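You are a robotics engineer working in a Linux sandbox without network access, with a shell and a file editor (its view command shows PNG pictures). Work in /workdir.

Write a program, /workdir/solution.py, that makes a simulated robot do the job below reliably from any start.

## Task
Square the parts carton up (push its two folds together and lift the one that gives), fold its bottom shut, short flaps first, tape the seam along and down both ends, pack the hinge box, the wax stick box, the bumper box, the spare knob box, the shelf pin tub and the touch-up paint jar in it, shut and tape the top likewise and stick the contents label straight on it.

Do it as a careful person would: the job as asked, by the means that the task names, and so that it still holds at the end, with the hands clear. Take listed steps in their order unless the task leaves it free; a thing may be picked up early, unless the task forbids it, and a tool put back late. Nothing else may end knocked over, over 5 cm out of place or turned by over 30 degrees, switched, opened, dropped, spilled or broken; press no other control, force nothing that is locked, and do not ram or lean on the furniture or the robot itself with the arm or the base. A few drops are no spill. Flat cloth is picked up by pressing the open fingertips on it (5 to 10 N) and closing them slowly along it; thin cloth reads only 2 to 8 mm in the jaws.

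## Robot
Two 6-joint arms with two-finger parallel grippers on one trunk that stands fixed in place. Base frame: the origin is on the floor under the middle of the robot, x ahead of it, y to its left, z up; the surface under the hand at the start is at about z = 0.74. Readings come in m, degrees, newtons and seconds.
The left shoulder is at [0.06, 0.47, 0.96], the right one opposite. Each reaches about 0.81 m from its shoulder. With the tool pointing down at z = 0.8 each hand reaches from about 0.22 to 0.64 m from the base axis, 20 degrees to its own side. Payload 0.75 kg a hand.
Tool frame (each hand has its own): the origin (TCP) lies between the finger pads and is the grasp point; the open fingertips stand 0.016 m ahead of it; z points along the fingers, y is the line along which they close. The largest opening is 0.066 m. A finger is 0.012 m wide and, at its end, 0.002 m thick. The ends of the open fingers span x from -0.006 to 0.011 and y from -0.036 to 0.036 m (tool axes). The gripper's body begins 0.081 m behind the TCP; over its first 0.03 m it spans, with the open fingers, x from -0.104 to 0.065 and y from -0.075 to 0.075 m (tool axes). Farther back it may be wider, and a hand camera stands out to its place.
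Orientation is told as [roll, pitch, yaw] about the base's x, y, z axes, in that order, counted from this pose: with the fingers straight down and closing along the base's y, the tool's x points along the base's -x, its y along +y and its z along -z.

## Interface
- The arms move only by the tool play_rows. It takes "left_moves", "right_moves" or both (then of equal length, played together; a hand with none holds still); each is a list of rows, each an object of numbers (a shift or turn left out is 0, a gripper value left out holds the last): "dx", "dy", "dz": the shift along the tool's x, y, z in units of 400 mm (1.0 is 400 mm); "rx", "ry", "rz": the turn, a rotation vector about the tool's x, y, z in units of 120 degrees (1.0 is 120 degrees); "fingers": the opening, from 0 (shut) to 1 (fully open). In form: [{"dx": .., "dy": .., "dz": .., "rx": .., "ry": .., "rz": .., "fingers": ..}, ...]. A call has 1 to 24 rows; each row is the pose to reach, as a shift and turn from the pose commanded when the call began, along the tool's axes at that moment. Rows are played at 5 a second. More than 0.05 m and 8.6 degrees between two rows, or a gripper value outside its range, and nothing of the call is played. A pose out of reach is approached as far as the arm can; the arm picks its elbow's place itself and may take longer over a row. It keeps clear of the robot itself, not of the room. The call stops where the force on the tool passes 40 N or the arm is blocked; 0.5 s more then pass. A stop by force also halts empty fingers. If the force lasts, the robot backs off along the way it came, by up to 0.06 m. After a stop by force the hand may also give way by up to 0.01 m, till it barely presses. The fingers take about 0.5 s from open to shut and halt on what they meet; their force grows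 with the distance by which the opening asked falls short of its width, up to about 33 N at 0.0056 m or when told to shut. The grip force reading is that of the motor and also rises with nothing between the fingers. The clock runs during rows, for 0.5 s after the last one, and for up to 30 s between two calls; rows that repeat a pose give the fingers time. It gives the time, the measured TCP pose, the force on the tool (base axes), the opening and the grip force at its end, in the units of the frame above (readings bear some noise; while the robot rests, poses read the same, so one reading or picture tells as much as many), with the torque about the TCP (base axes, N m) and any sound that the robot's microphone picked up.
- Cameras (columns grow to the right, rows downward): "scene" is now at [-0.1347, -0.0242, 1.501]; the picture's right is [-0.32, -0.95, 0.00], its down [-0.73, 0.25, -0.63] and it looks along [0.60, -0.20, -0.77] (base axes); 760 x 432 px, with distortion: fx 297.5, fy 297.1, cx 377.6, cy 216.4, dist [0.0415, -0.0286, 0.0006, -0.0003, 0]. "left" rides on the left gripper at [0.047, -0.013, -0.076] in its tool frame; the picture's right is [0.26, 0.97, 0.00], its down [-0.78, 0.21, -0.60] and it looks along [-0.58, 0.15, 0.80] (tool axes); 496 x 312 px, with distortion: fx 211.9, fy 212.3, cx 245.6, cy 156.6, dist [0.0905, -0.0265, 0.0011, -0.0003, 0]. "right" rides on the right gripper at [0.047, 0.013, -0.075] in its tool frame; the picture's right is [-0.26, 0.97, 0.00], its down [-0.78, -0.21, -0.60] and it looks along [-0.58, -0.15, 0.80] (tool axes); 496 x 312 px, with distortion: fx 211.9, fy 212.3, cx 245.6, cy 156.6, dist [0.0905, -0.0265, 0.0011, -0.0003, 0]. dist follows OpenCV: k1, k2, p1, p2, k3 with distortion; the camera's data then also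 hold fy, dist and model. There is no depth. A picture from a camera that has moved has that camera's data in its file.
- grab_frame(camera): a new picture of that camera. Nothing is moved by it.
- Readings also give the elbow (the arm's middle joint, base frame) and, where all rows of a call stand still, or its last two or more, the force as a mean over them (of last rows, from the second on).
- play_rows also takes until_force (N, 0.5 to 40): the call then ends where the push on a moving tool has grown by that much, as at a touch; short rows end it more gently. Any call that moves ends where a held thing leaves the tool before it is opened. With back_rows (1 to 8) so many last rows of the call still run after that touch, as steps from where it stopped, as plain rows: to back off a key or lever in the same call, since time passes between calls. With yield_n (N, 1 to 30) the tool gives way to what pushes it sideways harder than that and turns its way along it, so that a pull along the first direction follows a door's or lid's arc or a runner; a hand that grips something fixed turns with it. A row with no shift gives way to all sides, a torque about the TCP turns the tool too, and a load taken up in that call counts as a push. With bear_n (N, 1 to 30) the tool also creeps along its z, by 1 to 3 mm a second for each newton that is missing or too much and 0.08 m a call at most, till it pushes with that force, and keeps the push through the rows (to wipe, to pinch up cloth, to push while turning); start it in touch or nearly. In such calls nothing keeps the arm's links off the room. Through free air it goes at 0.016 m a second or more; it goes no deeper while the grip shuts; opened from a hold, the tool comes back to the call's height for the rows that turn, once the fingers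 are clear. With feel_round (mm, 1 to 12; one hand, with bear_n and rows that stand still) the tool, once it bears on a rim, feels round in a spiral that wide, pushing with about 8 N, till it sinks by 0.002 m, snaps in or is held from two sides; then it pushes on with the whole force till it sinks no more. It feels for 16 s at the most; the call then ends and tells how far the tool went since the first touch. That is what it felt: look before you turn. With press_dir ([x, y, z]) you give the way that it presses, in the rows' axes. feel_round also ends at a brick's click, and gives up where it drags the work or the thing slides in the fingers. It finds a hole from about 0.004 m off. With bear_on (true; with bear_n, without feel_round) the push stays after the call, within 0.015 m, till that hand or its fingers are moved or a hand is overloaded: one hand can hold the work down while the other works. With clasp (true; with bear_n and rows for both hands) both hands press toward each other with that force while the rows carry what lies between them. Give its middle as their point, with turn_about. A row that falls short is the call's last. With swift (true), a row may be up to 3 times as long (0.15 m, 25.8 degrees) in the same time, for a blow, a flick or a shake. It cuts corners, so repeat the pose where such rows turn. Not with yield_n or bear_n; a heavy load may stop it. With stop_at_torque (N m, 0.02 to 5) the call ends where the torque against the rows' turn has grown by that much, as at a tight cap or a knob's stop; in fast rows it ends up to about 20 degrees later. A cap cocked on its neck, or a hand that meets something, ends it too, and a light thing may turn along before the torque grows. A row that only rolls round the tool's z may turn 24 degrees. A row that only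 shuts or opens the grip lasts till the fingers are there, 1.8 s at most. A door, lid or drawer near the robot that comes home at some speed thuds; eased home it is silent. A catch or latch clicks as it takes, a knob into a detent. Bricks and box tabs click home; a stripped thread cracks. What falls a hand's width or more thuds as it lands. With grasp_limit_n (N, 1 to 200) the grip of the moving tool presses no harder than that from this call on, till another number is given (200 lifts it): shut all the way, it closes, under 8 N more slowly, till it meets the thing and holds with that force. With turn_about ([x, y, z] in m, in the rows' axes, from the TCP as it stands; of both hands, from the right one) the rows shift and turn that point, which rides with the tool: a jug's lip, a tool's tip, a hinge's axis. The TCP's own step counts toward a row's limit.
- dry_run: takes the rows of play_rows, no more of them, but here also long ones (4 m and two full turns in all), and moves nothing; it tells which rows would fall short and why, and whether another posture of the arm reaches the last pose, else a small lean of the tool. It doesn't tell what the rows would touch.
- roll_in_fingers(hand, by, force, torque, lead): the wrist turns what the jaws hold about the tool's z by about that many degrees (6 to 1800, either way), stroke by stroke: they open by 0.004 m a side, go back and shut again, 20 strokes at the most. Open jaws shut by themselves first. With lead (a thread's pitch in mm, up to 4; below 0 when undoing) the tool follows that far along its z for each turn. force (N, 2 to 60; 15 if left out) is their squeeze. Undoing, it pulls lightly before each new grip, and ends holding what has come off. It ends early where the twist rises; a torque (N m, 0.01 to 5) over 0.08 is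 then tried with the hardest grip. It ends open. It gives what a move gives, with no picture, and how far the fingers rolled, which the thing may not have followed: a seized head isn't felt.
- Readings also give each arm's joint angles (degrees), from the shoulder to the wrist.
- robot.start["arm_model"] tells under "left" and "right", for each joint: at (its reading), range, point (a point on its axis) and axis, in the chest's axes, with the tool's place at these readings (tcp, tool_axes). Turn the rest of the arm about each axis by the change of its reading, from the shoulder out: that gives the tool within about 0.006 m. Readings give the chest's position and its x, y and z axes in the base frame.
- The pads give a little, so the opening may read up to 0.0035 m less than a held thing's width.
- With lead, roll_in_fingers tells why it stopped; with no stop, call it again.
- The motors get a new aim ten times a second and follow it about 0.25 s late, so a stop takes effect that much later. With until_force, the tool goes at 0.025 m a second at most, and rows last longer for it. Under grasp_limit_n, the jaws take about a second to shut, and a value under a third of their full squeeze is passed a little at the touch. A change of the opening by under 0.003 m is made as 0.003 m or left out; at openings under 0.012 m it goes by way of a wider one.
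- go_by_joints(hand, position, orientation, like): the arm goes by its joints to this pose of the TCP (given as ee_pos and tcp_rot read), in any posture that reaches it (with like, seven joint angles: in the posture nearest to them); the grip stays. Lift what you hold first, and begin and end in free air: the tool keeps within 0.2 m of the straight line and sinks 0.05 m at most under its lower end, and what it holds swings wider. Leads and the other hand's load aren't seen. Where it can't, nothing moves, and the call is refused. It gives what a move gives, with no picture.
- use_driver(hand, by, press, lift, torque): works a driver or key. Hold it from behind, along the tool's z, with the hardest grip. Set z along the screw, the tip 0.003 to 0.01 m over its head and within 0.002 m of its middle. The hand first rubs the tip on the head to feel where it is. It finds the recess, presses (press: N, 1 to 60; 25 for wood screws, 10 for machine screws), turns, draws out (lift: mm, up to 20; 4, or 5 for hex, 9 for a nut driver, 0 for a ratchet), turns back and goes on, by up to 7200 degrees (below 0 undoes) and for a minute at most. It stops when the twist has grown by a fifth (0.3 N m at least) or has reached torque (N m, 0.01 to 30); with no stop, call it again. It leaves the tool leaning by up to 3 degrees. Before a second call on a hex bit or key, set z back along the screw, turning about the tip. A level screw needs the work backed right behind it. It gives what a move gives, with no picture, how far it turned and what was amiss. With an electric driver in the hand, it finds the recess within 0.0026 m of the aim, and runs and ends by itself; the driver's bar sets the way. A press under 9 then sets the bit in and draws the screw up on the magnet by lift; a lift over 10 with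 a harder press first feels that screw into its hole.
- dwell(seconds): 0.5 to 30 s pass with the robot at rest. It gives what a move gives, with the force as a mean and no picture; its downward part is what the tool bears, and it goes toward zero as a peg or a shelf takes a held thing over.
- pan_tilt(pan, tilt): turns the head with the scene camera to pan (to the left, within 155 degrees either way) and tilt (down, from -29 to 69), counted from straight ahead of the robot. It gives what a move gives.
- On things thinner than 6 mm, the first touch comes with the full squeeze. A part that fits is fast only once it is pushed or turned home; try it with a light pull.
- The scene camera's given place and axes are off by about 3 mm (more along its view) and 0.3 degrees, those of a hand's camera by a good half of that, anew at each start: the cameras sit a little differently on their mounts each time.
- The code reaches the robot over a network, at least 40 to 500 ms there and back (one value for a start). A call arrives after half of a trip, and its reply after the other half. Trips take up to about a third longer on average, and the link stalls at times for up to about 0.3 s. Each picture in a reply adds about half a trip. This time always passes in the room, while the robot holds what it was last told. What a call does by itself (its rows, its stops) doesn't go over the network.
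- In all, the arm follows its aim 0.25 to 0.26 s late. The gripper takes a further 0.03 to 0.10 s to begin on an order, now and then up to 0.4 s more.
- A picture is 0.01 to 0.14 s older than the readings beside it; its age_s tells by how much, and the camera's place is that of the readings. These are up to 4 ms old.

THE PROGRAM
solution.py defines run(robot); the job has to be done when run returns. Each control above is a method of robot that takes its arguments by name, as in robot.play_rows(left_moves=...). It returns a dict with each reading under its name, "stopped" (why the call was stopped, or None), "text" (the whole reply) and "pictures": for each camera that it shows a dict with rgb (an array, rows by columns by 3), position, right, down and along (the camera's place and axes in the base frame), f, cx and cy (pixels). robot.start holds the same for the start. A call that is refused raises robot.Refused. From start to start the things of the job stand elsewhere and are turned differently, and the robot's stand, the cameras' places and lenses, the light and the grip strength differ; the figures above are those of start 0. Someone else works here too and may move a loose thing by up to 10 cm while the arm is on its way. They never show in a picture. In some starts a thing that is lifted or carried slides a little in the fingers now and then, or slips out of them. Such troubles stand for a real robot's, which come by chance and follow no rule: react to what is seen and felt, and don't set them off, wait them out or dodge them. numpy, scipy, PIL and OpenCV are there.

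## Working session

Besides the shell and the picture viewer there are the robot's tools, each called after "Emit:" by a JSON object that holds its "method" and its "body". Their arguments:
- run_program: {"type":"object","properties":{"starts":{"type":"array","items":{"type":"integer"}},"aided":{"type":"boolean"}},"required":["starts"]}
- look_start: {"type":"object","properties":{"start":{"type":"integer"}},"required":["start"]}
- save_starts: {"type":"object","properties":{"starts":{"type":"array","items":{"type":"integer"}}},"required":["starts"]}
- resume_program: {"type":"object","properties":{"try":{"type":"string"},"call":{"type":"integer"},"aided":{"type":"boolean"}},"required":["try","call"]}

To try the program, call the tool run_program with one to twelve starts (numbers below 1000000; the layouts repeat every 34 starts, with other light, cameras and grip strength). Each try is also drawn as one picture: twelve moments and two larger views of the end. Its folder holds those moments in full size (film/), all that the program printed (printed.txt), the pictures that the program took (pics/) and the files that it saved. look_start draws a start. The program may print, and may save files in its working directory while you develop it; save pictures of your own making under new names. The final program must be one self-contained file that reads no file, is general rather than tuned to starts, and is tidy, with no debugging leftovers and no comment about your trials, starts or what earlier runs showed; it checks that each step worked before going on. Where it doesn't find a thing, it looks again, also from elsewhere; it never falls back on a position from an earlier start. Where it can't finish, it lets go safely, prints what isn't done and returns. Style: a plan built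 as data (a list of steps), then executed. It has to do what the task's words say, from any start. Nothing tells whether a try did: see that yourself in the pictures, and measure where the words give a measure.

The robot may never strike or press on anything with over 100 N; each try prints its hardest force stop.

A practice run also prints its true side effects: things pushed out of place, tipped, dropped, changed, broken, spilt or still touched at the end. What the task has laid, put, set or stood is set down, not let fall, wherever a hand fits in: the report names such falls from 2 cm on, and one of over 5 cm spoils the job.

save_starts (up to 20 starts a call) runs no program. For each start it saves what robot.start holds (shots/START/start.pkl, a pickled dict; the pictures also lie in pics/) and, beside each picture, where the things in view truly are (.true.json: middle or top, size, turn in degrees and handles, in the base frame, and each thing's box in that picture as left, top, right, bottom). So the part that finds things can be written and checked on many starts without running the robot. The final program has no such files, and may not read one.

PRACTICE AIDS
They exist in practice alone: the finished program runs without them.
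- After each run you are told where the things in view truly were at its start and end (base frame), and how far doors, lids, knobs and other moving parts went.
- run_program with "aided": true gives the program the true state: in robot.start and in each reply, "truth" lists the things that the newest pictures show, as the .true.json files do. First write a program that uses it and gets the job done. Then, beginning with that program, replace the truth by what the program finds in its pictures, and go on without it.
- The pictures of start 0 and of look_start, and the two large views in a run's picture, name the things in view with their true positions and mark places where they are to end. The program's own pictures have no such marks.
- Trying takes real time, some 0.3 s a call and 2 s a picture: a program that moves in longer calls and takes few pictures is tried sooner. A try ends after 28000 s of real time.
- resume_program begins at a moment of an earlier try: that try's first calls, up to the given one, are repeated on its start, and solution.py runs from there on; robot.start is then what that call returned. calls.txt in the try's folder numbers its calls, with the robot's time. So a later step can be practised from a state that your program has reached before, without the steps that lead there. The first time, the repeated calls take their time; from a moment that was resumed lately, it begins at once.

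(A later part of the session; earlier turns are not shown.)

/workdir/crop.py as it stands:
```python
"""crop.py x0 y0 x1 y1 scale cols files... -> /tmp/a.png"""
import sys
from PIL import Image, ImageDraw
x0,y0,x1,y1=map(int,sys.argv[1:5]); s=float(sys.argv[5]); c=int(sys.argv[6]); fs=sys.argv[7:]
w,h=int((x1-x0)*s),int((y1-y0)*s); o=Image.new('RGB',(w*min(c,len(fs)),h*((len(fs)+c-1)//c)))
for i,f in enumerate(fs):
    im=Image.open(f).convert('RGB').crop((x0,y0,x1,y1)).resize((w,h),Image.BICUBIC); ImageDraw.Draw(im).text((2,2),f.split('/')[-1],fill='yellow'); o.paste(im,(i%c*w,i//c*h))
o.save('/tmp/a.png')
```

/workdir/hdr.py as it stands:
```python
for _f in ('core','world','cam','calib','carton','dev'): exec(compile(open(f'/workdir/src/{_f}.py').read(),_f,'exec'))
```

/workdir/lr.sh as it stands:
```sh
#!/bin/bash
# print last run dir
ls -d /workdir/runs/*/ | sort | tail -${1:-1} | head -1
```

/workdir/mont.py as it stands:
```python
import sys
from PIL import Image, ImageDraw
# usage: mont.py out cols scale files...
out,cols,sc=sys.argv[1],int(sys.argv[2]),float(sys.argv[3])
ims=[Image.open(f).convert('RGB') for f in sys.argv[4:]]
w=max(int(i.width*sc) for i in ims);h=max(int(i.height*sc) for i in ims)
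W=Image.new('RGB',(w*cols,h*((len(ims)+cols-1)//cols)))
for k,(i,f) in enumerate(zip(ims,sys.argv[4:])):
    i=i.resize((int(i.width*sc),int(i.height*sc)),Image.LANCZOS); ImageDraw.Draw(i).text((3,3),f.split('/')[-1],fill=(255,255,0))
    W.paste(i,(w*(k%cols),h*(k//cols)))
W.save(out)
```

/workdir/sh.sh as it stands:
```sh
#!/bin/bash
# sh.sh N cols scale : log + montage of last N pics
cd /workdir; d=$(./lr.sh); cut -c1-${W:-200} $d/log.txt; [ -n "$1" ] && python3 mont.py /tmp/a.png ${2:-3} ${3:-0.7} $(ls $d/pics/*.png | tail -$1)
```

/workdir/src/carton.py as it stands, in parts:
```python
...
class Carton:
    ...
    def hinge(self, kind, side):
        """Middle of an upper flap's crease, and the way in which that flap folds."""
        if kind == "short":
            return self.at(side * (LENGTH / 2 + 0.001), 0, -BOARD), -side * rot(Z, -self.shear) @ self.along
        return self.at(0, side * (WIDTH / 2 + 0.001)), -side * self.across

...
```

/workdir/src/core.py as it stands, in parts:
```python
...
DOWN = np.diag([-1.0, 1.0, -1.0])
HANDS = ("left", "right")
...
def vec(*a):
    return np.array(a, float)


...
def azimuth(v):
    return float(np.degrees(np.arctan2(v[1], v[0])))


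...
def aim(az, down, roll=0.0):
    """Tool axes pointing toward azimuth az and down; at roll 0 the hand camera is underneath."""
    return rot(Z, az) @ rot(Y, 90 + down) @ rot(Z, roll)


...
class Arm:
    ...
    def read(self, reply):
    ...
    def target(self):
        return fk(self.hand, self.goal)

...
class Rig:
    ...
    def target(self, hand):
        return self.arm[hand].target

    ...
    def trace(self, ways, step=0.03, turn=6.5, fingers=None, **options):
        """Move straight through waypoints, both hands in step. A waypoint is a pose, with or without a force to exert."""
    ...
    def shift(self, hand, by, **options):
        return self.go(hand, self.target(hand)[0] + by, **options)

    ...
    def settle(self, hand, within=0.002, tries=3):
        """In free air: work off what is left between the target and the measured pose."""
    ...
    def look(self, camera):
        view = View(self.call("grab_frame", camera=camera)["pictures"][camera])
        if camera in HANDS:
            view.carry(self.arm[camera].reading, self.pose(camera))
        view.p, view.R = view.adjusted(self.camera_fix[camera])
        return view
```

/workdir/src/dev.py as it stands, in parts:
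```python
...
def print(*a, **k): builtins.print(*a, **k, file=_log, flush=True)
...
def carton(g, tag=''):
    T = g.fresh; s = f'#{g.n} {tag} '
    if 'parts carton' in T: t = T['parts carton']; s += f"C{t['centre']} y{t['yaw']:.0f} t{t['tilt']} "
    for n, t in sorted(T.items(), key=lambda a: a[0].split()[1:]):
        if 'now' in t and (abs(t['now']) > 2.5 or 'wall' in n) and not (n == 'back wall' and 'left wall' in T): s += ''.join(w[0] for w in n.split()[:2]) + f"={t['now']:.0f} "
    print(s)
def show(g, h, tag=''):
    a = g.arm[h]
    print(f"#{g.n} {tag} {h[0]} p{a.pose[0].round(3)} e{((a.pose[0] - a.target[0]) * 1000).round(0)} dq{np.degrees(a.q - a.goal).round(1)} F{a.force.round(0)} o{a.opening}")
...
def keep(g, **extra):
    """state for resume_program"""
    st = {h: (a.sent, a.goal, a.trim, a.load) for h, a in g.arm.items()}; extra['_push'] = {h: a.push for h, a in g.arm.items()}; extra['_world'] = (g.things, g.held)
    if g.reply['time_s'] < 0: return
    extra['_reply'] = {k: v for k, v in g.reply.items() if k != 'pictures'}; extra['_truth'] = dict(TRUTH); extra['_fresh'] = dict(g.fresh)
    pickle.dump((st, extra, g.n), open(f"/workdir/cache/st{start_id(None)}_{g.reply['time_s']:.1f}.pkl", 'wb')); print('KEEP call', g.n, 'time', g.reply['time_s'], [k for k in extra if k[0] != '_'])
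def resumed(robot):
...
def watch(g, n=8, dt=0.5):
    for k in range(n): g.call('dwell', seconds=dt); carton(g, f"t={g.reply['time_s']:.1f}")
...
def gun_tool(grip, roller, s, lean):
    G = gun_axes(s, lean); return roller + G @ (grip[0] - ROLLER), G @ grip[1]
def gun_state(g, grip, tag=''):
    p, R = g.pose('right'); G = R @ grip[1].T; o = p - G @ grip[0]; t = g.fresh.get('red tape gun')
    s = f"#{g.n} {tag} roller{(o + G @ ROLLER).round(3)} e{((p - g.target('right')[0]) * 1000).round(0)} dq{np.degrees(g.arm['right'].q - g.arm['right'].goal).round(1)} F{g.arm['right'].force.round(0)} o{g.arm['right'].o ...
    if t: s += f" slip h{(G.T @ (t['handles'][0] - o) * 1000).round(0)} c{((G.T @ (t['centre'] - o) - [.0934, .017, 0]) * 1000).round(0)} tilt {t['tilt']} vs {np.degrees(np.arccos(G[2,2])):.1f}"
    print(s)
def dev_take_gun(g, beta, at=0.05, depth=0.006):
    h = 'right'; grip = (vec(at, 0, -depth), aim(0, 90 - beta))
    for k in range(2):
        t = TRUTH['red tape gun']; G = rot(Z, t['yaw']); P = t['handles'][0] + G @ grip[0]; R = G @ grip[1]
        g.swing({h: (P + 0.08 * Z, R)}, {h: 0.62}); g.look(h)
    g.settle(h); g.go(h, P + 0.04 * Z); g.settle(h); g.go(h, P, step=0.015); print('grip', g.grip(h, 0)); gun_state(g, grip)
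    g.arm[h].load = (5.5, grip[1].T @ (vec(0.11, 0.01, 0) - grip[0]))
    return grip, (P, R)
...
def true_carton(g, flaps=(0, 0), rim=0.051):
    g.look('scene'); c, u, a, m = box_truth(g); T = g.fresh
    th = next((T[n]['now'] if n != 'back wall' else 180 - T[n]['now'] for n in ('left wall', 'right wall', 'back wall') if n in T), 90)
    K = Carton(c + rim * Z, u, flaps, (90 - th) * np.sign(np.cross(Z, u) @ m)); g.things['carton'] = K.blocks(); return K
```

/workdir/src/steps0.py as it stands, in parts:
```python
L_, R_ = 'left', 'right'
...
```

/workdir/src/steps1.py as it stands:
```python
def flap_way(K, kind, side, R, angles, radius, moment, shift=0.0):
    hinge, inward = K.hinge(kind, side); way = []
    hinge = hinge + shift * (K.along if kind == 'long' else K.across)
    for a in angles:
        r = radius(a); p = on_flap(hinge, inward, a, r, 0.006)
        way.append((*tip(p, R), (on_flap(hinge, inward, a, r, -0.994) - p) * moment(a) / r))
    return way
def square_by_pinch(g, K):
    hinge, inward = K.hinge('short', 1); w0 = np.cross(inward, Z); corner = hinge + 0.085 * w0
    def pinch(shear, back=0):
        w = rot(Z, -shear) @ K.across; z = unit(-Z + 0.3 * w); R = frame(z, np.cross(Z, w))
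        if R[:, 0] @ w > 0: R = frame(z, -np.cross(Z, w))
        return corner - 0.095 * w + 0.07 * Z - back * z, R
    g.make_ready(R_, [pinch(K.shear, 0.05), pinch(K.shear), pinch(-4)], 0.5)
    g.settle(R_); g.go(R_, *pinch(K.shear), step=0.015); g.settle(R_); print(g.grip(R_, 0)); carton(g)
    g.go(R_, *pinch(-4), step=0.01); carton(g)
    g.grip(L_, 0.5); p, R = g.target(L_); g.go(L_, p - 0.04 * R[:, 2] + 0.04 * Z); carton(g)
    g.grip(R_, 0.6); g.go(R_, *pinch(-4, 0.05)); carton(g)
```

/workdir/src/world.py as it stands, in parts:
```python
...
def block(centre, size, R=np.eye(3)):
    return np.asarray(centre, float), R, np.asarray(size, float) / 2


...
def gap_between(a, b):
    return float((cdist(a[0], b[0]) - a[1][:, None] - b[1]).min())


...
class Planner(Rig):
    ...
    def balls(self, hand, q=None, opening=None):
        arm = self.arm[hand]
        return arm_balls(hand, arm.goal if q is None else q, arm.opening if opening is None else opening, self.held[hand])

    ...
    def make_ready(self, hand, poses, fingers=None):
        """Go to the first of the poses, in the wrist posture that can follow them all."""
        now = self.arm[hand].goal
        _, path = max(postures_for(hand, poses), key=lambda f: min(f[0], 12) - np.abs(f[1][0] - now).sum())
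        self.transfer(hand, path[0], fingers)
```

```bash
cd /workdir; ./sh.sh | tail -42; python3 crop.py 180 20 530 280 1.3 3 $(ls $(./lr.sh)/pics/*scene.png | tail -6)
```

```text
#148  C[0.31, -0.132, 0.889] y-59 t86 lw=82 rw=82 
#150  l p[ 0.435 -0.006  1.006] e[ 1.  4. -6.] dq[0.2 0.1 0.6 0.4 0.1 0. ] F[ 1.  0. -2.] o0.0026
   box c[ 0.388 -0.097  0.885] u[ 0.51 -0.86 -0.  ] a[ 0.05  0.04 -1.  ] th82 n9 res2.4
#150  C[0.309, -0.132, 0.879] y-59 t86 lw=82 rw=82 
#151  l p[ 0.436 -0.007  0.994] e[ 2.  2. -3.] dq[ 0.2  0.1  0.1  0.7  0.1 -0.5] F[-2.  2. -2.] o0.0022
   box c[ 0.387 -0.101  0.877] u[ 0.52 -0.86  0.  ] a[ 0.01  0.   -1.  ] th82 n9 res2.8
#151  C[0.308, -0.136, 0.877] y-59 t89 lw=82 rw=82 
#152  l p[ 0.436 -0.009  0.993] e[3. 1. 8.] dq[ 0.2 -0.4 -0.6  0.4  0.6 -0.5] F[ 4. -4.  9.] o0.0026
   box c[ 0.387 -0.102  0.877] u[ 0.52 -0.86  0.01] a[ 0.01 -0.   -1.  ] th82 n9 res2.6
#152  C[0.307, -0.136, 0.877] y-59 t90 lw=82 rw=82 
   box c[ 0.387 -0.102  0.877] u[ 0.52 -0.86  0.01] a[ 0.01 -0.   -1.  ] th82 n9 res2.6
0.0022
#164  C[0.307, -0.136, 0.877] y-59 t90 rw=82 lw=82 
#165  C[0.322, -0.164, 0.877] y-59 t90 lb=-4 rw=92 lw=92 
#167  C[0.317, -0.169, 0.877] y-56 t90 rw=90 lw=90 
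#169  C[0.318, -0.17, 0.876] y-55 t90 rw=90 lw=90 
   box c[ 0.389 -0.121  0.876] u[ 0.57 -0.82 -0.  ] a[-0. -0. -1.] th90 n8 res2.1
KEEP call 170 time 290.2 []
#180 to 45 l p[ 0.341 -0.05   0.989] e[-0.  1. -0.] dq[ 0.  -0.2  0.4 -0.1 -0.3  0.2] F[ 0. -2.  5.] o0.0
#180  r p[ 0.44  -0.193  0.985] e[ 2. -2. -4.] dq[-0.3  0.6 -0.2 -0.2  0.1  0. ] F[-0. -6. -0.] o0.0
#180  C[0.314, -0.166, 0.876] y-56 t90 rb=42 lb=41 rw=89 lw=89 
#182 to 90 l p[ 0.348 -0.06   0.935] e[-1.  2. -8.] dq[ 0.   0.5  0.3 -0.   0.  -0.2] F[ 2. -2.  2.] o0.0
#182  r p[ 0.428 -0.179  0.938] e[-2.  0. -5.] dq[ 0.2  0.4  0.3 -0.1  0.1  0.2] F[-8.  0. -0.] o0.0
#182  C[0.313, -0.166, 0.876] y-56 t90 lb=98 rb=97 lw=90 rw=90 
#184 released C[0.314, -0.166, 0.876] y-56 t90 rb=50 lb=51 rw=89 lw=89 
#185 t=322.0 C[0.314, -0.166, 0.876] y-56 t90 rb=50 lb=51 lw=89 rw=89 
#186 to 120 l p[ 0.34  -0.048  0.904] e[ -2.   4. -13.] dq[ 0.   0.7  0.8 -0.   0.2  0. ] F[-0. -0. -1.] o0.0
#186  r p[ 0.435 -0.194  0.911] e[-1. -5. -7.] dq[-0.2  0.1  0.9 -0.7 -0.4 -0.1] F[2. 4. 3.] o0.0
#186  C[0.314, -0.166, 0.876] y-56 t90 lb=140 rb=134 lw=89 rw=89 
#188 released C[0.314, -0.165, 0.876] y-56 t90 rb=71 lb=74 lw=89 rw=89 
#189 t=330.9 C[0.314, -0.165, 0.876] y-56 t90 rb=71 lb=74 lw=89 rw=89 
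#190 to 135 l p[ 0.338 -0.045  0.907] e[-0.  1.  1.] dq[-0.  -0.5  0.8  0.4 -0.7  0.3] F[  6. -10.   6.] o0.0
#190  r p[ 0.438 -0.193  0.907] e[-2.  1.  2.] dq[ 0.2 -0.5  0.6  0.3 -0.4  0.6] F[ 7. 13. 12.] o0.0
#190  C[0.315, -0.165, 0.876] y-56 t90 rb=140 lb=139 rw=90 lw=90 
#192 released C[0.315, -0.165, 0.876] y-56 t90 rb=77 lb=78 rw=90 lw=90 
#193 t=339.6 C[0.315, -0.165, 0.876] y-56 t90 rb=77 lb=78 rw=90 lw=90 
#194 to 148 l p[ 0.337 -0.042  0.908] e[ 3. -1. 11.] dq[ 0.2 -1.   0.2  0.5 -1.  -0.4] F[ 11. -15.   6.] o0.0
#194  r p[ 0.439 -0.191  0.91 ] e[-6. 10. 12.] dq[ 1.1 -1.2 -0.2  0.8  0.5  1.1] F[-13.  11.  13.] o0.0
#194  C[0.316, -0.162, 0.876] y-55 t90 lb=138 rb=139 rw=90 lw=90 
#196 released C[0.316, -0.163, 0.876] y-55 t90 rb=81 lb=81 rw=90 lw=90 
#197 t=348.5 C[0.316, -0.163, 0.876] y-55 t90 rb=81 lb=81 rw=90 lw=90 
KEEP call 198 time 348.5 []
```

View /tmp/a.png

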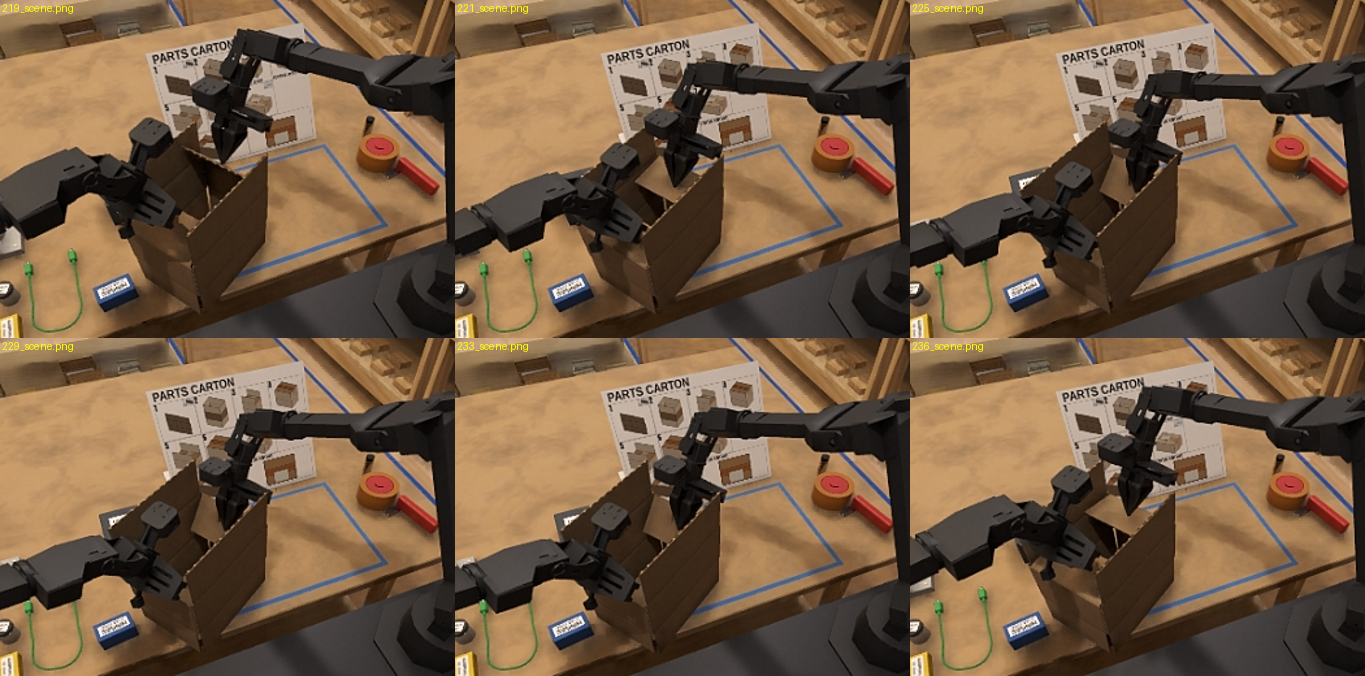

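```bash
cd /workdir
cat hdr.py - > solution.py <<'E'
exec(open('/workdir/src/steps0.py').read()); exec(open('/workdir/src/steps1.py').read())
def run(robot):
    g,_=resumed(robot)
    K=true_carton(g,(81,0))
    g.trace({h:[(g.target(h)[0]+0.05*Z,g.target(h)[1])] for h in HANDS})
    R={L_:aim(-100,52,180),R_:aim(35,60,180)}
    def way(a,b,M=1): return {h:flap_way(K,'long',s,R[h],np.linspace(a,b,int(abs(a-b)/12)+2),lambda a:0.066,lambda a:M*np.interp(a,[-3,15,45,90],[0,.4,.45,.3]),-0.05+s*np.interp(a,[40,70],[0,-.0])) for h,s in ((L_,1),(R_,-1))}
    w=way(-20,85)
    for h in (R_,L_): g.make_ready(h,w[h],0); g.settle(h)
    at=-20
    for top,back in ((20,20),(45,45),(65,65),(86,30)):
        g.trace(way(at,top),step=0.015); show(g,L_,f'to {top}'); show(g,R_); carton(g); g.look('scene'); print(gap_between(g.balls(L_),g.balls(R_)))
        if top>80: watch(g,2,5)
        if back!=top: g.trace(way(top,back,0),step=0.015); carton(g,'released'); watch(g,1,3)
        at=back
    g.look('scene'); keep(g)
E
python3 mock.py 0 348.5 2>&1 | tail -3; grep '^0' /tmp/mock/log.txt
```

```text
mock ok
0.13195146462386553
0.08097145499908338
0.05126644053361505
0.034990106539399546
```

Emit:
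{"method": "resume_program", "body": {"try": "042_start0", "call": 198, "aided": true}}

```text
start 0: the program ran to its end; ended at 401 s after 25 calls; force stops 0; side effects: spares carton back bottom is still touched; spares carton front bottom is still touched; picture: runs/043_start0/film.png
truly, at the start (base frame, m): hinge box middle [0.308, 0.049, 0.76], turned 97.0 degrees; parts carton inside top [0.425, -0.26, 0.828], turned -90.0 degrees; wax stick box middle [0.345, -0.045, 0.751], turned -89.0 degrees; bumper box middle [0.424, 0.112, 0.75], turned 159.0 degrees; spare knob box middle [0.42, -0.045, 0.76], turned -89.0 degrees; shelf pin tub middle [0.502, 0.003, 0.757], turned 146.0 degrees; touch-up paint jar middle [0.414, 0.019, 0.761], turned -159.0 degrees; contents label middle [0.59, 0.005, 0.815], turned -90.0 degrees; parts carton front bottom flap middle [0.376, -0.26, 0.742], turned to 0.0 degrees (shut 90.0, open 0.0); parts carton left bottom flap middle [0.38, -0.225, 0.749], turned to 0.0 degrees (shut 90.0, open 0.0); parts carton back bottom flap middle [0.376, -0.43, 0.752], turned to 0.0 degrees (shut 90.0, open 0.0); parts carton left wall middle [0.47, -0.225, 0.749], turned to 2.0 degrees (shut 90.0, open 0.0); parts carton back wall middle [0.47, -0.43, 0.752], turned to 178.0 degrees (shut 90.0, open 0.0); parts carton left top flap middle [0.56, -0.225, 0.749], turned to 0.0 degrees (shut 90.0, open 0.0); parts carton front top flap middle [0.564, -0.26, 0.742], turned to 0.0 degrees (shut 90.0, open 0.0); parts carton back top flap middle [0.564, -0.43, 0.752], turned to 0.0 degrees (shut 90.0, open 0.0)
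truly, at the end (base frame, m): parts carton middle [0.383, -0.147, 0.876], turned -53.0 degrees; hinge box middle [0.361, 0.094, 0.76], turned 98.0 degrees; parts carton inside top [0.453, -0.095, 0.921], turned -53.0 degrees; wax stick box middle [0.393, 0.407, 0.751], turned 1.0 degrees; bumper box middle [0.358, 0.311, 0.75], turned -179.0 degrees; spare knob box middle [0.355, 0.499, 0.76], turned 0.0 degrees; shelf pin tub middle [0.456, 0.499, 0.757], turned -165.0 degrees; touch-up paint jar middle [0.446, 0.31, 0.761], turned -106.0 degrees; parts carton front bottom flap middle [0.385, -0.145, 0.97], turned to 2.4 degrees (shut 90.0, open 0.0); parts carton back bottom flap middle [0.518, -0.049, 0.969], turned to 10.5 degrees (shut 90.0, open 0.0); parts carton left bottom flap middle [0.405, -0.032, 0.934], turned to 75.4 degrees (shut 90.0, open 0.0); parts carton back wall middle [0.524, -0.044, 0.876], turned to 90.7 degrees (shut 90.0, open 0.0); parts carton left wall middle [0.381, 0.002, 0.876], turned to 89.3 degrees (shut 90.0, open 0.0); parts carton right bottom flap middle [0.502, -0.159, 0.93], turned to 80.3 degrees (shut 90.0, open 0.0); parts carton front top flap middle [0.382, -0.148, 0.783], turned to -1.5 degrees (shut 90.0, open 0.0); parts carton left top flap middle [0.381, 0.002, 0.786], turned to 0.3 degrees (shut 90.0, open 0.0)
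truly, parts that move: parts carton front bottom flap turns from 90 (shut) to 0 (open) degrees: 0 at the start, -1.1 to 11.1 on the way, 2.4 at the end; parts carton left bottom flap turns from 90 (shut) to 0 (open) degrees: 0 at the start, -1.4 to 136.8 on the way, 75.4 at the end; parts carton back bottom flap turns from 90 (shut) to 0 (open) degrees: 0 at the start, -2.2 to 11 on the way, 10.5 at the end; parts carton left wall turns from 90 (shut) to 0 (open) degrees: 2 at the start, 2 to 92.8 on the way, 89.3 at the end; parts carton back wall turns from 90 (shut) to 0 (open) degrees: 178 at the start, 87.2 to 178 on the way, 90.7 at the end; parts carton left top flap turns from 90 (shut) to 0 (open) degrees: 0 at the start, 0 to 0.3 on the way, 0.3 at the end; parts carton front top flap turns from 90 (shut) to 0 (open) degrees: 0 at the start, -1.7 to 1.1 on the way, -1.5 at the end; parts carton back top flap turns from 90 (shut) to 0 (open) degrees: 0 at the start, 0 to 16.7 on the way, 16.7 at the end
```

```bash
cd /workdir; ./sh.sh | tail -42; python3 crop.py 180 20 530 280 1.3 3 $(ls $(./lr.sh)/pics/*scene.png | tail -6)
```

```text
no kept state 349.5
   box c[ 0.403 -0.131  0.876] u[ 0.54 -0.84 -0.  ] a[-0.  0. -1.] th91 n9 res1.8
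#13 to 20 l p[ 0.454 -0.026  0.995] e[20. 14. -8.] dq[ 1.7  0.3  0.5  1.6 -0.8 -0.5] F[28. -6.  7.] o0.0
#13  r p[ 0.304 -0.131  1.002] e[-8.  2. -3.] dq[ 0.9 -0.   0.3  0.6  0.6 -0.3] F[-13.  -6.   2.] o0.0
#13  C[0.335, -0.175, 0.876] y-57 t90 fb=11 bb=9 lb=76 rb=80 bt=4 lw=90 
0.13201874981354847
#15 to 45 l p[ 0.471 -0.012  0.992] e[58. 41.  1.] dq[ 5.9 -0.  -0.5  1.8 -0.6 -0.7] F[13. 22.  2.] o0.0
#15  r p[ 0.322 -0.119  0.987] e[-12.  -0.  -5.] dq[ 1.  -0.1  0.5  1.2  1.5 -0.3] F[-19. -12.   3.] o0.0
#15  C[0.355, -0.163, 0.877] y-56 t91 fb=10 bb=11 lb=76 rb=80 lw=90 
0.08109457095124782
   >> 17 ['stopped in row 4 (left hand): the arm was blocked; the commanded pose is now the measured one']
#17 to 65 l p[ 0.481 -0.004  0.993] e[-0.  0.  0.] dq[0. 0. 0. 0. 0. 0.] F[-5.  6. -0.] o0.0
#17  r p[ 0.325 -0.114  0.966] e[ 0.  0. -0.] dq[0. 0. 0. 0. 0. 0.] F[ 3.  3. -4.] o0.0
#17  C[0.368, -0.157, 0.88] y-54 t92 fb=5 bb=10 lb=76 rb=80 lw=89 
0.14590569520806906
   >> 19 ['stopped in row 9 (left hand): the arm was blocked; the commanded pose is now the measured one']
#19 to 86 l p[ 0.485 -0.001  0.993] e[-0.  0.  0.] dq[0. 0. 0. 0. 0. 0.] F[ 8. -5.  3.] o0.0
#19  r p[ 0.332 -0.112  0.97 ] e[0. 0. 0.] dq[0. 0. 0. 0. 0. 0.] F[-2. -2. -1.] o0.0
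#19  C[0.37, -0.149, 0.877] y-56 t90 fb=4 bb=11 lb=75 rb=80 lw=89 
0.14855007003146395
#21 t=389.4 C[0.372, -0.15, 0.876] y-55 t90 fb=4 bb=10 lb=75 rb=80 lw=89 
#22 t=395.0 C[0.372, -0.15, 0.876] y-55 t90 fb=4 bb=10 lb=75 rb=80 lw=89 
   >> 23 ['stopped in row 9 (left hand): the arm was blocked; the commanded pose is now the measured one']
#23 released C[0.382, -0.146, 0.877] y-54 t90 bb=11 lb=76 rb=80 lw=89 
#24 t=400.8 C[0.383, -0.147, 0.876] y-53 t90 bb=10 lb=75 rb=80 lw=89 
KEEP call 25 time 400.8 []
```

View /tmp/a.png

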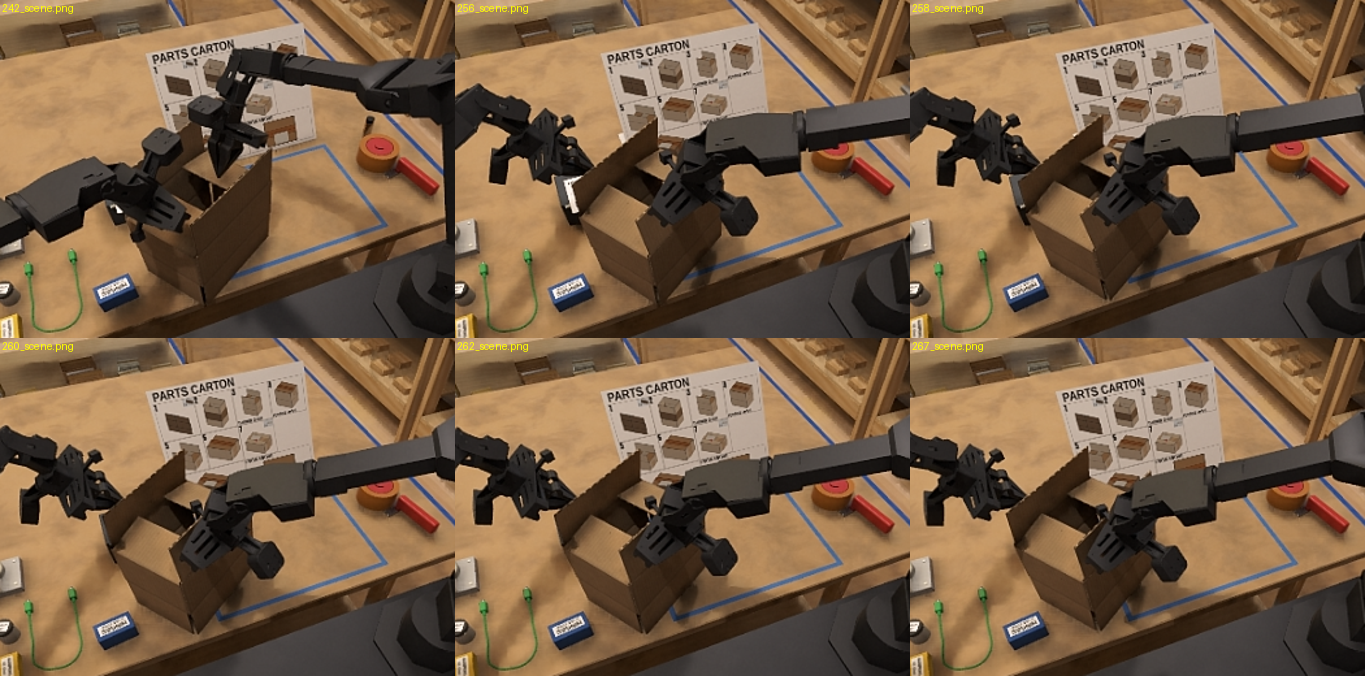

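```bash
cd /workdir; cat hdr.py - > solution.py <<'E'
exec(open('/workdir/src/steps0.py').read()); exec(open('/workdir/src/steps1.py').read())
def run(robot):
    g,_=resumed(robot)
    K=true_carton(g)
    R={h:aim(azimuth(K.hinge('short',s)[1]),60,0) for h,s in ((L_,-1),(R_,1))}
    def way(a,b,M=1): return {h:flap_way(K,'short',s,R[h],np.linspace(a,b,int(abs(a-b)/12)+2),lambda a:np.interp(a,[60,110],[.068,.05]),lambda a:M*np.interp(a,[-3,15,45,90],[0,.3,.35,.12])) for h,s in ((L_,-1),(R_,1))}
    w=way(-18,140)
    for h in HANDS: g.make_ready(h,w[h],0); g.settle(h)
    at=-18
    for top,back,t in ((125,55,0.5),(125,55,10),(125,55,30),(125,55,30),(135,55,30)):
        g.trace(way(at,top),step=0.015); show(g,L_,f'to {top}'); show(g,R_); carton(g); watch(g,1,t)
        g.trace(way(top,back,0),step=0.015); carton(g,'released'); watch(g,1,3)
        at=back
    watch(g,2,20)
    g.look('scene'); keep(g)
E
python3 mock.py 0 290.2 2>&1 | tail -3
```

```text
mock ok
```

Emit:
{"method": "resume_program", "body": {"try": "042_start0", "call": 170, "aided": true}}

```text
start 0: the program ran to its end; ended at 495 s after 31 calls; force stops 0; side effects: none; picture: runs/044_start0/film.png
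truly, at the start (base frame, m): hinge box middle [0.308, 0.049, 0.76], turned 97.0 degrees; parts carton inside top [0.425, -0.26, 0.828], turned -90.0 degrees; wax stick box middle [0.345, -0.045, 0.751], turned -89.0 degrees; bumper box middle [0.424, 0.112, 0.75], turned 159.0 degrees; spare knob box middle [0.42, -0.045, 0.76], turned -89.0 degrees; shelf pin tub middle [0.502, 0.003, 0.757], turned 146.0 degrees; touch-up paint jar middle [0.414, 0.019, 0.761], turned -159.0 degrees; contents label middle [0.59, 0.005, 0.815], turned -90.0 degrees; parts carton front bottom flap middle [0.376, -0.26, 0.742], turned to 0.0 degrees (shut 90.0, open 0.0); parts carton left bottom flap middle [0.38, -0.225, 0.749], turned to 0.0 degrees (shut 90.0, open 0.0); parts carton back bottom flap middle [0.376, -0.43, 0.752], turned to 0.0 degrees (shut 90.0, open 0.0); parts carton left wall middle [0.47, -0.225, 0.749], turned to 2.0 degrees (shut 90.0, open 0.0); parts carton back wall middle [0.47, -0.43, 0.752], turned to 178.0 degrees (shut 90.0, open 0.0); parts carton left top flap middle [0.56, -0.225, 0.749], turned to 0.0 degrees (shut 90.0, open 0.0); parts carton front top flap middle [0.564, -0.26, 0.742], turned to 0.0 degrees (shut 90.0, open 0.0); parts carton back top flap middle [0.564, -0.43, 0.752], turned to 0.0 degrees (shut 90.0, open 0.0)
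truly, at the end (base frame, m): parts carton middle [0.314, -0.163, 0.876], turned -55.0 degrees; hinge box middle [0.361, 0.094, 0.76], turned 98.0 degrees; parts carton inside top [0.386, -0.114, 0.921], turned -55.0 degrees; wax stick box middle [0.393, 0.407, 0.751], turned 1.0 degrees; bumper box middle [0.358, 0.311, 0.75], turned -179.0 degrees; spare knob box middle [0.355, 0.499, 0.76], turned 0.0 degrees; shelf pin tub middle [0.456, 0.499, 0.757], turned -165.0 degrees; touch-up paint jar middle [0.446, 0.31, 0.761], turned -106.0 degrees; parts carton right bottom flap middle [0.433, -0.181, 0.927], turned to 84.6 degrees (shut 90.0, open 0.0); parts carton left bottom flap middle [0.342, -0.052, 0.927], turned to 84.5 degrees (shut 90.0, open 0.0); parts carton front bottom flap middle [0.314, -0.163, 0.97], turned to 0.4 degrees (shut 90.0, open 0.0); parts carton left wall middle [0.318, -0.016, 0.876], turned to 88.3 degrees (shut 90.0, open 0.0); parts carton back bottom flap middle [0.46, -0.069, 0.97], turned to 0.7 degrees (shut 90.0, open 0.0); parts carton back wall middle [0.46, -0.069, 0.876], turned to 91.7 degrees (shut 90.0, open 0.0); parts carton right top flap middle [0.456, -0.217, 0.787], turned to -0.0 degrees (shut 90.0, open 0.0); parts carton left top flap middle [0.318, -0.016, 0.787], turned to -0.0 degrees (shut 90.0, open 0.0)
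truly, parts that move: parts carton front bottom flap turns from 90 (shut) to 0 (open) degrees: 0 at the start, 0 to 0.5 on the way, 0.4 at the end; parts carton left bottom flap turns from 90 (shut) to 0 (open) degrees: 0 at the start, -3.8 to 139.1 on the way, 84.5 at the end; parts carton back bottom flap turns from 90 (shut) to 0 (open) degrees: 0 at the start, -2.4 to 1.7 on the way, 0.7 at the end; parts carton left wall turns from 90 (shut) to 0 (open) degrees: 2 at the start, 2 to 92.3 on the way, 88.3 at the end; parts carton back wall turns from 90 (shut) to 0 (open) degrees: 178 at the start, 87.7 to 178 on the way, 91.7 at the end; parts carton left top flap turns from 90 (shut) to 0 (open) degrees: 0 at the start, 0 to 0 on the way, -0 at the end; parts carton front top flap turns from 90 (shut) to 0 (open) degrees: 0 at the start, 0 to 0 on the way, 0 at the end; parts carton back top flap turns from 90 (shut) to 0 (open) degrees: 0 at the start, 0 to 0 on the way, -0 at the end
```

```bash
cd /workdir; ./sh.sh | tail -42
```

```text
   box c[ 0.389 -0.121  0.876] u[ 0.57 -0.82 -0.  ] a[-0. -0. -1.] th90 n8 res2.1
#179 to 125 l p[ 0.341 -0.05   0.914] e[-1.  1.  1.] dq[-0.1 -0.3  0.3  0.2  0.  -0.3] F[ 1. -2.  2.] o0.0
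#179  r p[ 0.436 -0.189  0.915] e[-1.  1.  2.] dq[ 0.2 -0.4  0.3  0.  -0.2  0.3] F[-0.  3.  2.] o0.0
#179  C[0.315, -0.165, 0.876] y-56 t90 rb=129 lb=128 rw=89 lw=89 
#180 t=311.7 C[0.315, -0.165, 0.876] y-56 t90 rb=129 lb=128 rw=89 lw=89 
#181 released C[0.315, -0.164, 0.876] y-55 t90 lb=70 rb=71 lw=89 rw=89 
#182 t=317.6 C[0.315, -0.164, 0.876] y-55 t90 lb=70 rb=71 lw=89 rw=89 
#183 to 125 l p[ 0.34  -0.051  0.913] e[-1. -0. -0.] dq[-0.1  0.  -0.1 -0.   0.2  0. ] F[ 2. -5.  2.] o0.0
#183  r p[ 0.437 -0.189  0.915] e[-0.  1.  2.] dq[ 0.1 -0.2 -0.2 -0.   0.1  0.3] F[0. 4. 2.] o0.0
#183  C[0.314, -0.164, 0.876] y-56 t90 lb=129 rb=129 rw=89 lw=89 
#184 t=330.6 C[0.315, -0.164, 0.876] y-56 t90 lb=129 rb=129 rw=89 lw=89 
#185 released C[0.314, -0.164, 0.876] y-56 t90 lb=78 rb=78 rw=89 lw=89 
#186 t=336.5 C[0.314, -0.164, 0.876] y-56 t90 lb=78 rb=78 rw=89 lw=89 
#187 to 125 l p[ 0.341 -0.051  0.913] e[-0. -0. -1.] dq[-0.1  0.2 -0.3  0.3  0.4 -0.1] F[ 0. -1.  1.] o0.0
#187  r p[ 0.436 -0.188  0.915] e[-1.  2.  2.] dq[ 0.3 -0.4  0.2 -0.  -0.3  0.5] F[-0.  3.  3.] o0.0
#187  C[0.314, -0.164, 0.876] y-56 t90 lb=129 rb=129 rw=89 lw=89 
#188 t=369.5 C[0.314, -0.164, 0.876] y-56 t90 lb=127 rb=129 rw=89 lw=89 
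#189 released C[0.314, -0.164, 0.876] y-56 t90 lb=78 rb=78 lw=89 rw=89 
#190 t=375.4 C[0.314, -0.164, 0.876] y-56 t90 lb=78 rb=78 lw=89 rw=89 
#191 to 125 l p[ 0.34  -0.049  0.912] e[-1.  1. -1.] dq[-0.1 -0.2  0.5  0.3 -0.1 -0.1] F[ 2. -0.  1.] o0.0
#191  r p[ 0.437 -0.191  0.913] e[-1. -0. -0.] dq[ 0.  -0.2  0.4 -0.1 -0.3  0.2] F[0. 2. 1.] o0.0
#191  C[0.314, -0.164, 0.876] y-56 t90 lb=130 rb=132 rw=89 lw=89 
#192 t=408.4 C[0.314, -0.164, 0.876] y-56 t90 lb=129 rb=133 rw=89 lw=89 
#193 released C[0.314, -0.164, 0.876] y-56 t90 lb=79 rb=81 lw=88 rw=88 
#194 t=414.4 C[0.314, -0.164, 0.876] y-56 t90 lb=79 rb=81 lw=88 rw=88 
#195 to 135 l p[ 0.337 -0.045  0.907] e[-1.  1.  1.] dq[-0.1 -0.4  0.4  0.3  0.1  0.1] F[ 3. -7.  4.] o0.0
#195  r p[ 0.439 -0.193  0.909] e[-1.  1.  3.] dq[ 0.1 -0.3 -0.1  0.1  0.2  0.4] F[-7.  2.  1.] o0.0
#195  C[0.314, -0.163, 0.876] y-56 t90 lb=139 rb=139 lw=88 rw=88 
#196 t=447.5 C[0.314, -0.164, 0.876] y-56 t90 lb=139 rb=139 lw=88 rw=88 
#197 released C[0.314, -0.163, 0.876] y-55 t90 rb=85 lb=84 rw=88 lw=88 
#198 t=453.7 C[0.314, -0.163, 0.876] y-55 t90 rb=85 lb=84 rw=88 lw=88 
#199 t=474.2 C[0.314, -0.163, 0.876] y-55 t90 rb=85 lb=84 rw=88 lw=88 
#200 t=494.8 C[0.314, -0.163, 0.876] y-55 t90 rb=85 lb=84 rw=88 lw=88 
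KEEP call 201 time 494.8 []
```

```bash
cd /workdir
cat hdr.py - > solution.py <<'E'
exec(open('/workdir/src/steps0.py').read()); exec(open('/workdir/src/steps1.py').read())
def long_try(g,K):
    R={L_:aim(-100,52,180),R_:aim(35,60,180)}
    def way(a,b,M=1): return {h:flap_way(K,'long',s,R[h],np.linspace(a,b,int(abs(a-b)/12)+2),lambda a:0.066,lambda a:M*np.interp(a,[-3,15,45,90],[0,.4,.45,.3]),-0.04) for h,s in ((L_,1),(R_,-1))}
    w=way(-20,85)
    for h in (R_,L_): g.make_ready(h,w[h],0); g.settle(h)
    at=-20
    for top,back in ((15,15),(25,25),(35,35),(45,45),(65,65),(86,30)):
        g.trace(way(at,top),step=0.015); show(g,L_,f'to {top}'); show(g,R_); carton(g)
        if top in (25,45,86): g.look('scene')
        if g.reply['time_s']>0 and g.fresh['front bottom flap']['now']<top-20: g.trace(way(top,-20,0)); carton(g); return False
        if top>80: watch(g,2,5)
        if back!=top: g.trace(way(top,back,0),step=0.015); carton(g,'released'); watch(g,1,3)
        at=back
    return True
def run(robot):
    g,_=resumed(robot)
    K=true_carton(g,(84,0))
    g.trace({h:[(g.target(h)[0]+0.05*Z,g.target(h)[1])] for h in HANDS})
    if long_try(g,K) and g.reply['time_s']>0: return keep(g)
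    K=true_carton(g,(84,0))
    R={h:aim(azimuth(K.hinge('short',s)[1]),74,0) for h,s in ((L_,-1),(R_,1))}
    def way(a,b,M=1): return {h:flap_way(K,'short',s,R[h],np.linspace(a,b,int(abs(a-b)/12)+2),lambda a:.05,lambda a:M*.12) for h,s in ((L_,-1),(R_,1))}
    w=way(60,150)
    for h in HANDS: g.make_ready(h,[(w[h][0][0]+0.06*Z,R[h])]+w[h],0); g.settle(h)
    for a,b in ((60,130),(130,140),(140,150)):
        g.trace(way(a,b),step=0.015); show(g,L_,f'to {b}'); show(g,R_); carton(g)
    watch(g,1,12); g.trace(way(150,60,0),step=0.015); carton(g)
    g.trace({h:[(g.target(h)[0]+0.05*Z,g.target(h)[1])] for h in HANDS}); keep(g)
    long_try(g,true_carton(g,(88,0))); keep(g)
E
python3 mock.py 0 494.8 2>&1 | tail -3
```

```text
mock ok
```

Emit:
{"method": "resume_program", "body": {"try": "044_start0", "call": 201, "aided": true}}

```text
start 0: the program ran to its end; ended at 547 s after 24 calls; force stops 0; side effects: none; picture: runs/045_start0/film.png
truly, at the start (base frame, m): hinge box middle [0.308, 0.049, 0.76], turned 97.0 degrees; parts carton inside top [0.425, -0.26, 0.828], turned -90.0 degrees; wax stick box middle [0.345, -0.045, 0.751], turned -89.0 degrees; bumper box middle [0.424, 0.112, 0.75], turned 159.0 degrees; spare knob box middle [0.42, -0.045, 0.76], turned -89.0 degrees; shelf pin tub middle [0.502, 0.003, 0.757], turned 146.0 degrees; touch-up paint jar middle [0.414, 0.019, 0.761], turned -159.0 degrees; contents label middle [0.59, 0.005, 0.815], turned -90.0 degrees; parts carton front bottom flap middle [0.376, -0.26, 0.742], turned to 0.0 degrees (shut 90.0, open 0.0); parts carton left bottom flap middle [0.38, -0.225, 0.749], turned to 0.0 degrees (shut 90.0, open 0.0); parts carton back bottom flap middle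 [0.376, -0.43, 0.752], turned to 0.0 degrees (shut 90.0, open 0.0); parts carton left wall middle [0.47, -0.225, 0.749], turned to 2.0 degrees (shut 90.0, open 0.0); parts carton back wall middle [0.47, -0.43, 0.752], turned to 178.0 degrees (shut 90.0, open 0.0); parts carton left top flap middle [0.56, -0.225, 0.749], turned to 0.0 degrees (shut 90.0, open 0.0); parts carton front top flap middle [0.564, -0.26, 0.742], turned to 0.0 degrees (shut 90.0, open 0.0); parts carton back top flap middle [0.564, -0.43, 0.752], turned to 0.0 degrees (shut 90.0, open 0.0)
truly, at the end (base frame, m): parts carton middle [0.308, -0.169, 0.876], turned -56.0 degrees; hinge box middle [0.361, 0.094, 0.76], turned 98.0 degrees; parts carton inside top [0.38, -0.12, 0.921], turned -56.0 degrees; wax stick box middle [0.393, 0.407, 0.751], turned 1.0 degrees; bumper box middle [0.358, 0.311, 0.75], turned -179.0 degrees; spare knob box middle [0.355, 0.499, 0.76], turned 0.0 degrees; shelf pin tub middle [0.456, 0.499, 0.757], turned -165.0 degrees; touch-up paint jar middle [0.446, 0.31, 0.761], turned -106.0 degrees; contents label middle [0.59, 0.005, 0.815], turned -90.0 degrees; parts carton front bottom flap middle [0.336, -0.15, 0.954], turned to 51.3 degrees (shut 90.0, open 0.0); parts carton back bottom flap middle [0.425, -0.091, 0.954], turned to 51.6 degrees (shut 90.0, open 0.0); parts carton left bottom flap middle [0.336, -0.055, 0.925], turned to 87.7 degrees (shut 90.0, open 0.0); parts carton back wall middle [0.453, -0.072, 0.876], turned to 90.5 degrees (shut 90.0, open 0.0); parts carton left wall middle [0.312, -0.019, 0.876], turned to 89.5 degrees (shut 90.0, open 0.0); parts carton right bottom flap middle [0.425, -0.185, 0.925], turned to 87.8 degrees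 (shut 90.0, open 0.0); parts carton right wall middle [0.449, -0.221, 0.876], turned to 89.5 degrees (shut 90.0, open 0.0)
truly, parts that move: parts carton front bottom flap turns from 90 (shut) to 0 (open) degrees: 0 at the start, 0 to 87.5 on the way, 51.3 at the end; parts carton left bottom flap turns from 90 (shut) to 0 (open) degrees: 0 at the start, -1 to 139.1 on the way, 87.7 at the end; parts carton back bottom flap turns from 90 (shut) to 0 (open) degrees: 0 at the start, 0 to 88.6 on the way, 51.6 at the end; parts carton left wall turns from 90 (shut) to 0 (open) degrees: 2 at the start, 2 to 90 on the way, 89.5 at the end; parts carton back wall turns from 90 (shut) to 0 (open) degrees: 178 at the start, 90 to 178 on the way, 90.5 at the end; parts carton left top flap turns from 90 (shut) to 0 (open) degrees: 0 at the start, 0 to 0 on the way, -0 at the end; parts carton front top flap turns from 90 (shut) to 0 (open) degrees: 0 at the start, 0 to 0.6 on the way, 0.6 at the end; parts carton back top flap turns from 90 (shut) to 0 (open) degrees: 0 at the start, -0.2 to 1.3 on the way, 1.1 at the end
```

```bash
cd /workdir; ./sh.sh | grep -v ' [lr] p' | tail -42; python3 crop.py 180 20 530 280 1.3 3 $(ls $(./lr.sh)/pics/*scene.png | tail -3)
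```

```text
   box c[ 0.387 -0.116  0.876] u[ 0.57 -0.82  0.  ] a[-0. -0. -1.] th88 n8 res1.8
#213  C[0.31, -0.167, 0.877] y-55 t90 fb=19 bb=14 lb=85 rb=85 lw=89 
#214  C[0.308, -0.169, 0.876] y-56 t90 bb=23 fb=29 lb=85 rb=85 lw=90 
#216  C[0.307, -0.17, 0.876] y-56 t90 fb=38 bb=33 lb=86 rb=86 lw=90 
#217  C[0.307, -0.17, 0.876] y-56 t90 fb=48 bb=42 lb=87 rb=87 lw=90 rw=90 
#219  C[0.307, -0.169, 0.876] y-56 t90 fb=66 bb=66 lb=88 rb=88 lw=90 rw=90 
#220  C[0.308, -0.169, 0.876] y-56 t90 fb=88 lb=90 bb=89 rb=90 lw=90 
#222 t=535.6 C[0.308, -0.169, 0.876] y-56 t90 fb=88 lb=90 bb=88 rb=90 lw=90 
#223 t=541.1 C[0.308, -0.169, 0.876] y-56 t90 fb=87 lb=90 bb=88 rb=90 lw=90 
#224 released C[0.308, -0.169, 0.876] y-56 t90 fb=51 bb=52 lb=88 rb=88 lw=90 rw=90 
#225 t=546.9 C[0.308, -0.169, 0.876] y-56 t90 fb=51 bb=52 lb=88 rb=88 lw=90 rw=90 
KEEP call 225 time 546.9 []
```

View /tmp/a.png

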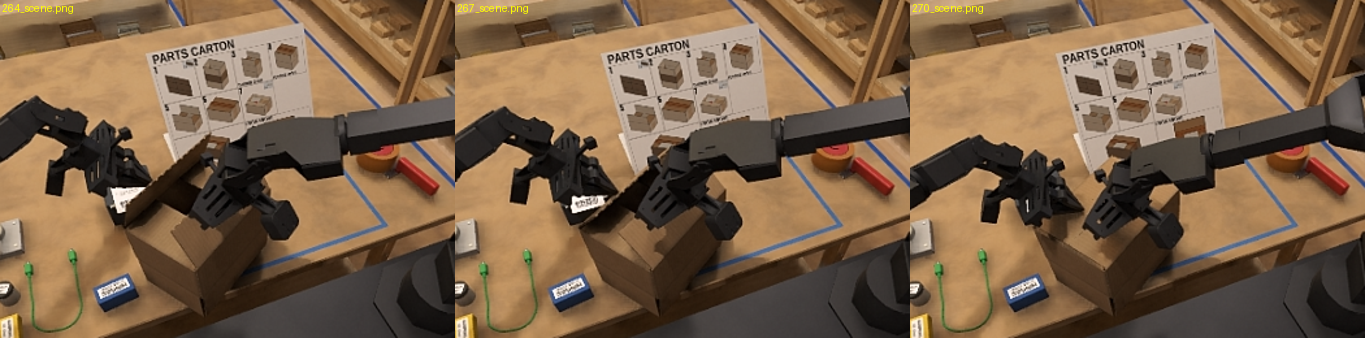

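```bash
cd /workdir
cat >> src/steps1.py <<'E'
def gun_balls(grip):
    b = [(x, 0, 0, 0.018) for x in np.linspace(-0.05, 0.08, 6)] + [(0.1326 + 0.028 * np.cos(a), 0.0264 + 0.028 * np.sin(a), 0, 0.032) for a in np.arange(6) * np.pi / 3]
    b += [(0.2376, -0.0348, z, 0.0125) for z in (-0.016, 0, 0.016)] + [(0.2, -0.02, 0, 0.02)]
    b = np.array(b); b[:, :3] = (b[:, :3] - grip[0]) @ grip[1]; return b
def hold_flaps(g, K, at=-0.07, force=14, down=50, roll=0):
    R = aim(azimuth(K.along), down, roll)
    way = [(*tip(K.at(at, 0, h), R), -f * Z) for h, f in ((0.085, 0), (0.05, 0), (0.03, 3), (0.004, force))]
    g.make_ready(L_, way, 1); g.settle(L_); g.trace({L_: way[1:]}, step=0.012); show(g, L_); carton(g)
E
cat hdr.py - > solution.py <<'E'
exec(open('/workdir/src/steps0.py').read()); exec(open('/workdir/src/steps1.py').read())
def run(robot):
    g,_=resumed(robot)
    K=true_carton(g,(88,51))
    g.trace({h:[(g.target(h)[0]+0.02*Z-0.03*g.target(h)[1][:,2],g.target(h)[1])] for h in HANDS})
    g.things['card']=[block((0.72,-0.4,0.87),(0.12,0.4,0.26))]
    g.make_ready(L_,[(vec(.3,.15,1.05),aim(-55,60))],1)
    g.make_ready(R_,[(vec(.53,-.42,.85),aim(0,52))],1); g.look(R_)
    g.make_ready(R_,[(vec(.38,-.66,.95),DOWN)],1); g.look('scene')
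    grip,home=dev_take_gun(g,31,0.06,0.005); g.held[R_]=gun_balls(grip)
    g.shift(R_,0.15*Z); gun_state(g,grip)
    s=-K.along
    g.make_ready(R_,[gun_tool(grip,K.at(.16,0,-.05),s,-10),gun_tool(grip,K.at(.135,0,.015),s,-5),gun_tool(grip,K.at(0,0,.015),s,45),gun_tool(grip,K.at(-.135,0,.015),s,55),gun_tool(grip,K.at(-.135,0,-.06),s,55)]); g.settle(R_)
    K=true_carton(g,(88,51)); gun_state(g,grip)
    hold_flaps(g,K); g.look('scene'); g.look(L_); g.look(R_)
    keep(g,grip=grip,home=home)
E
python3 mock.py 0 546.9 2>&1 | tail -3
```

```text
              ~~~~~~~~~~~~^^^^^^^^^^^^^^^^^
  File "dev", line 89, in dev_take_gun
KeyError: 'red tape gun'
```

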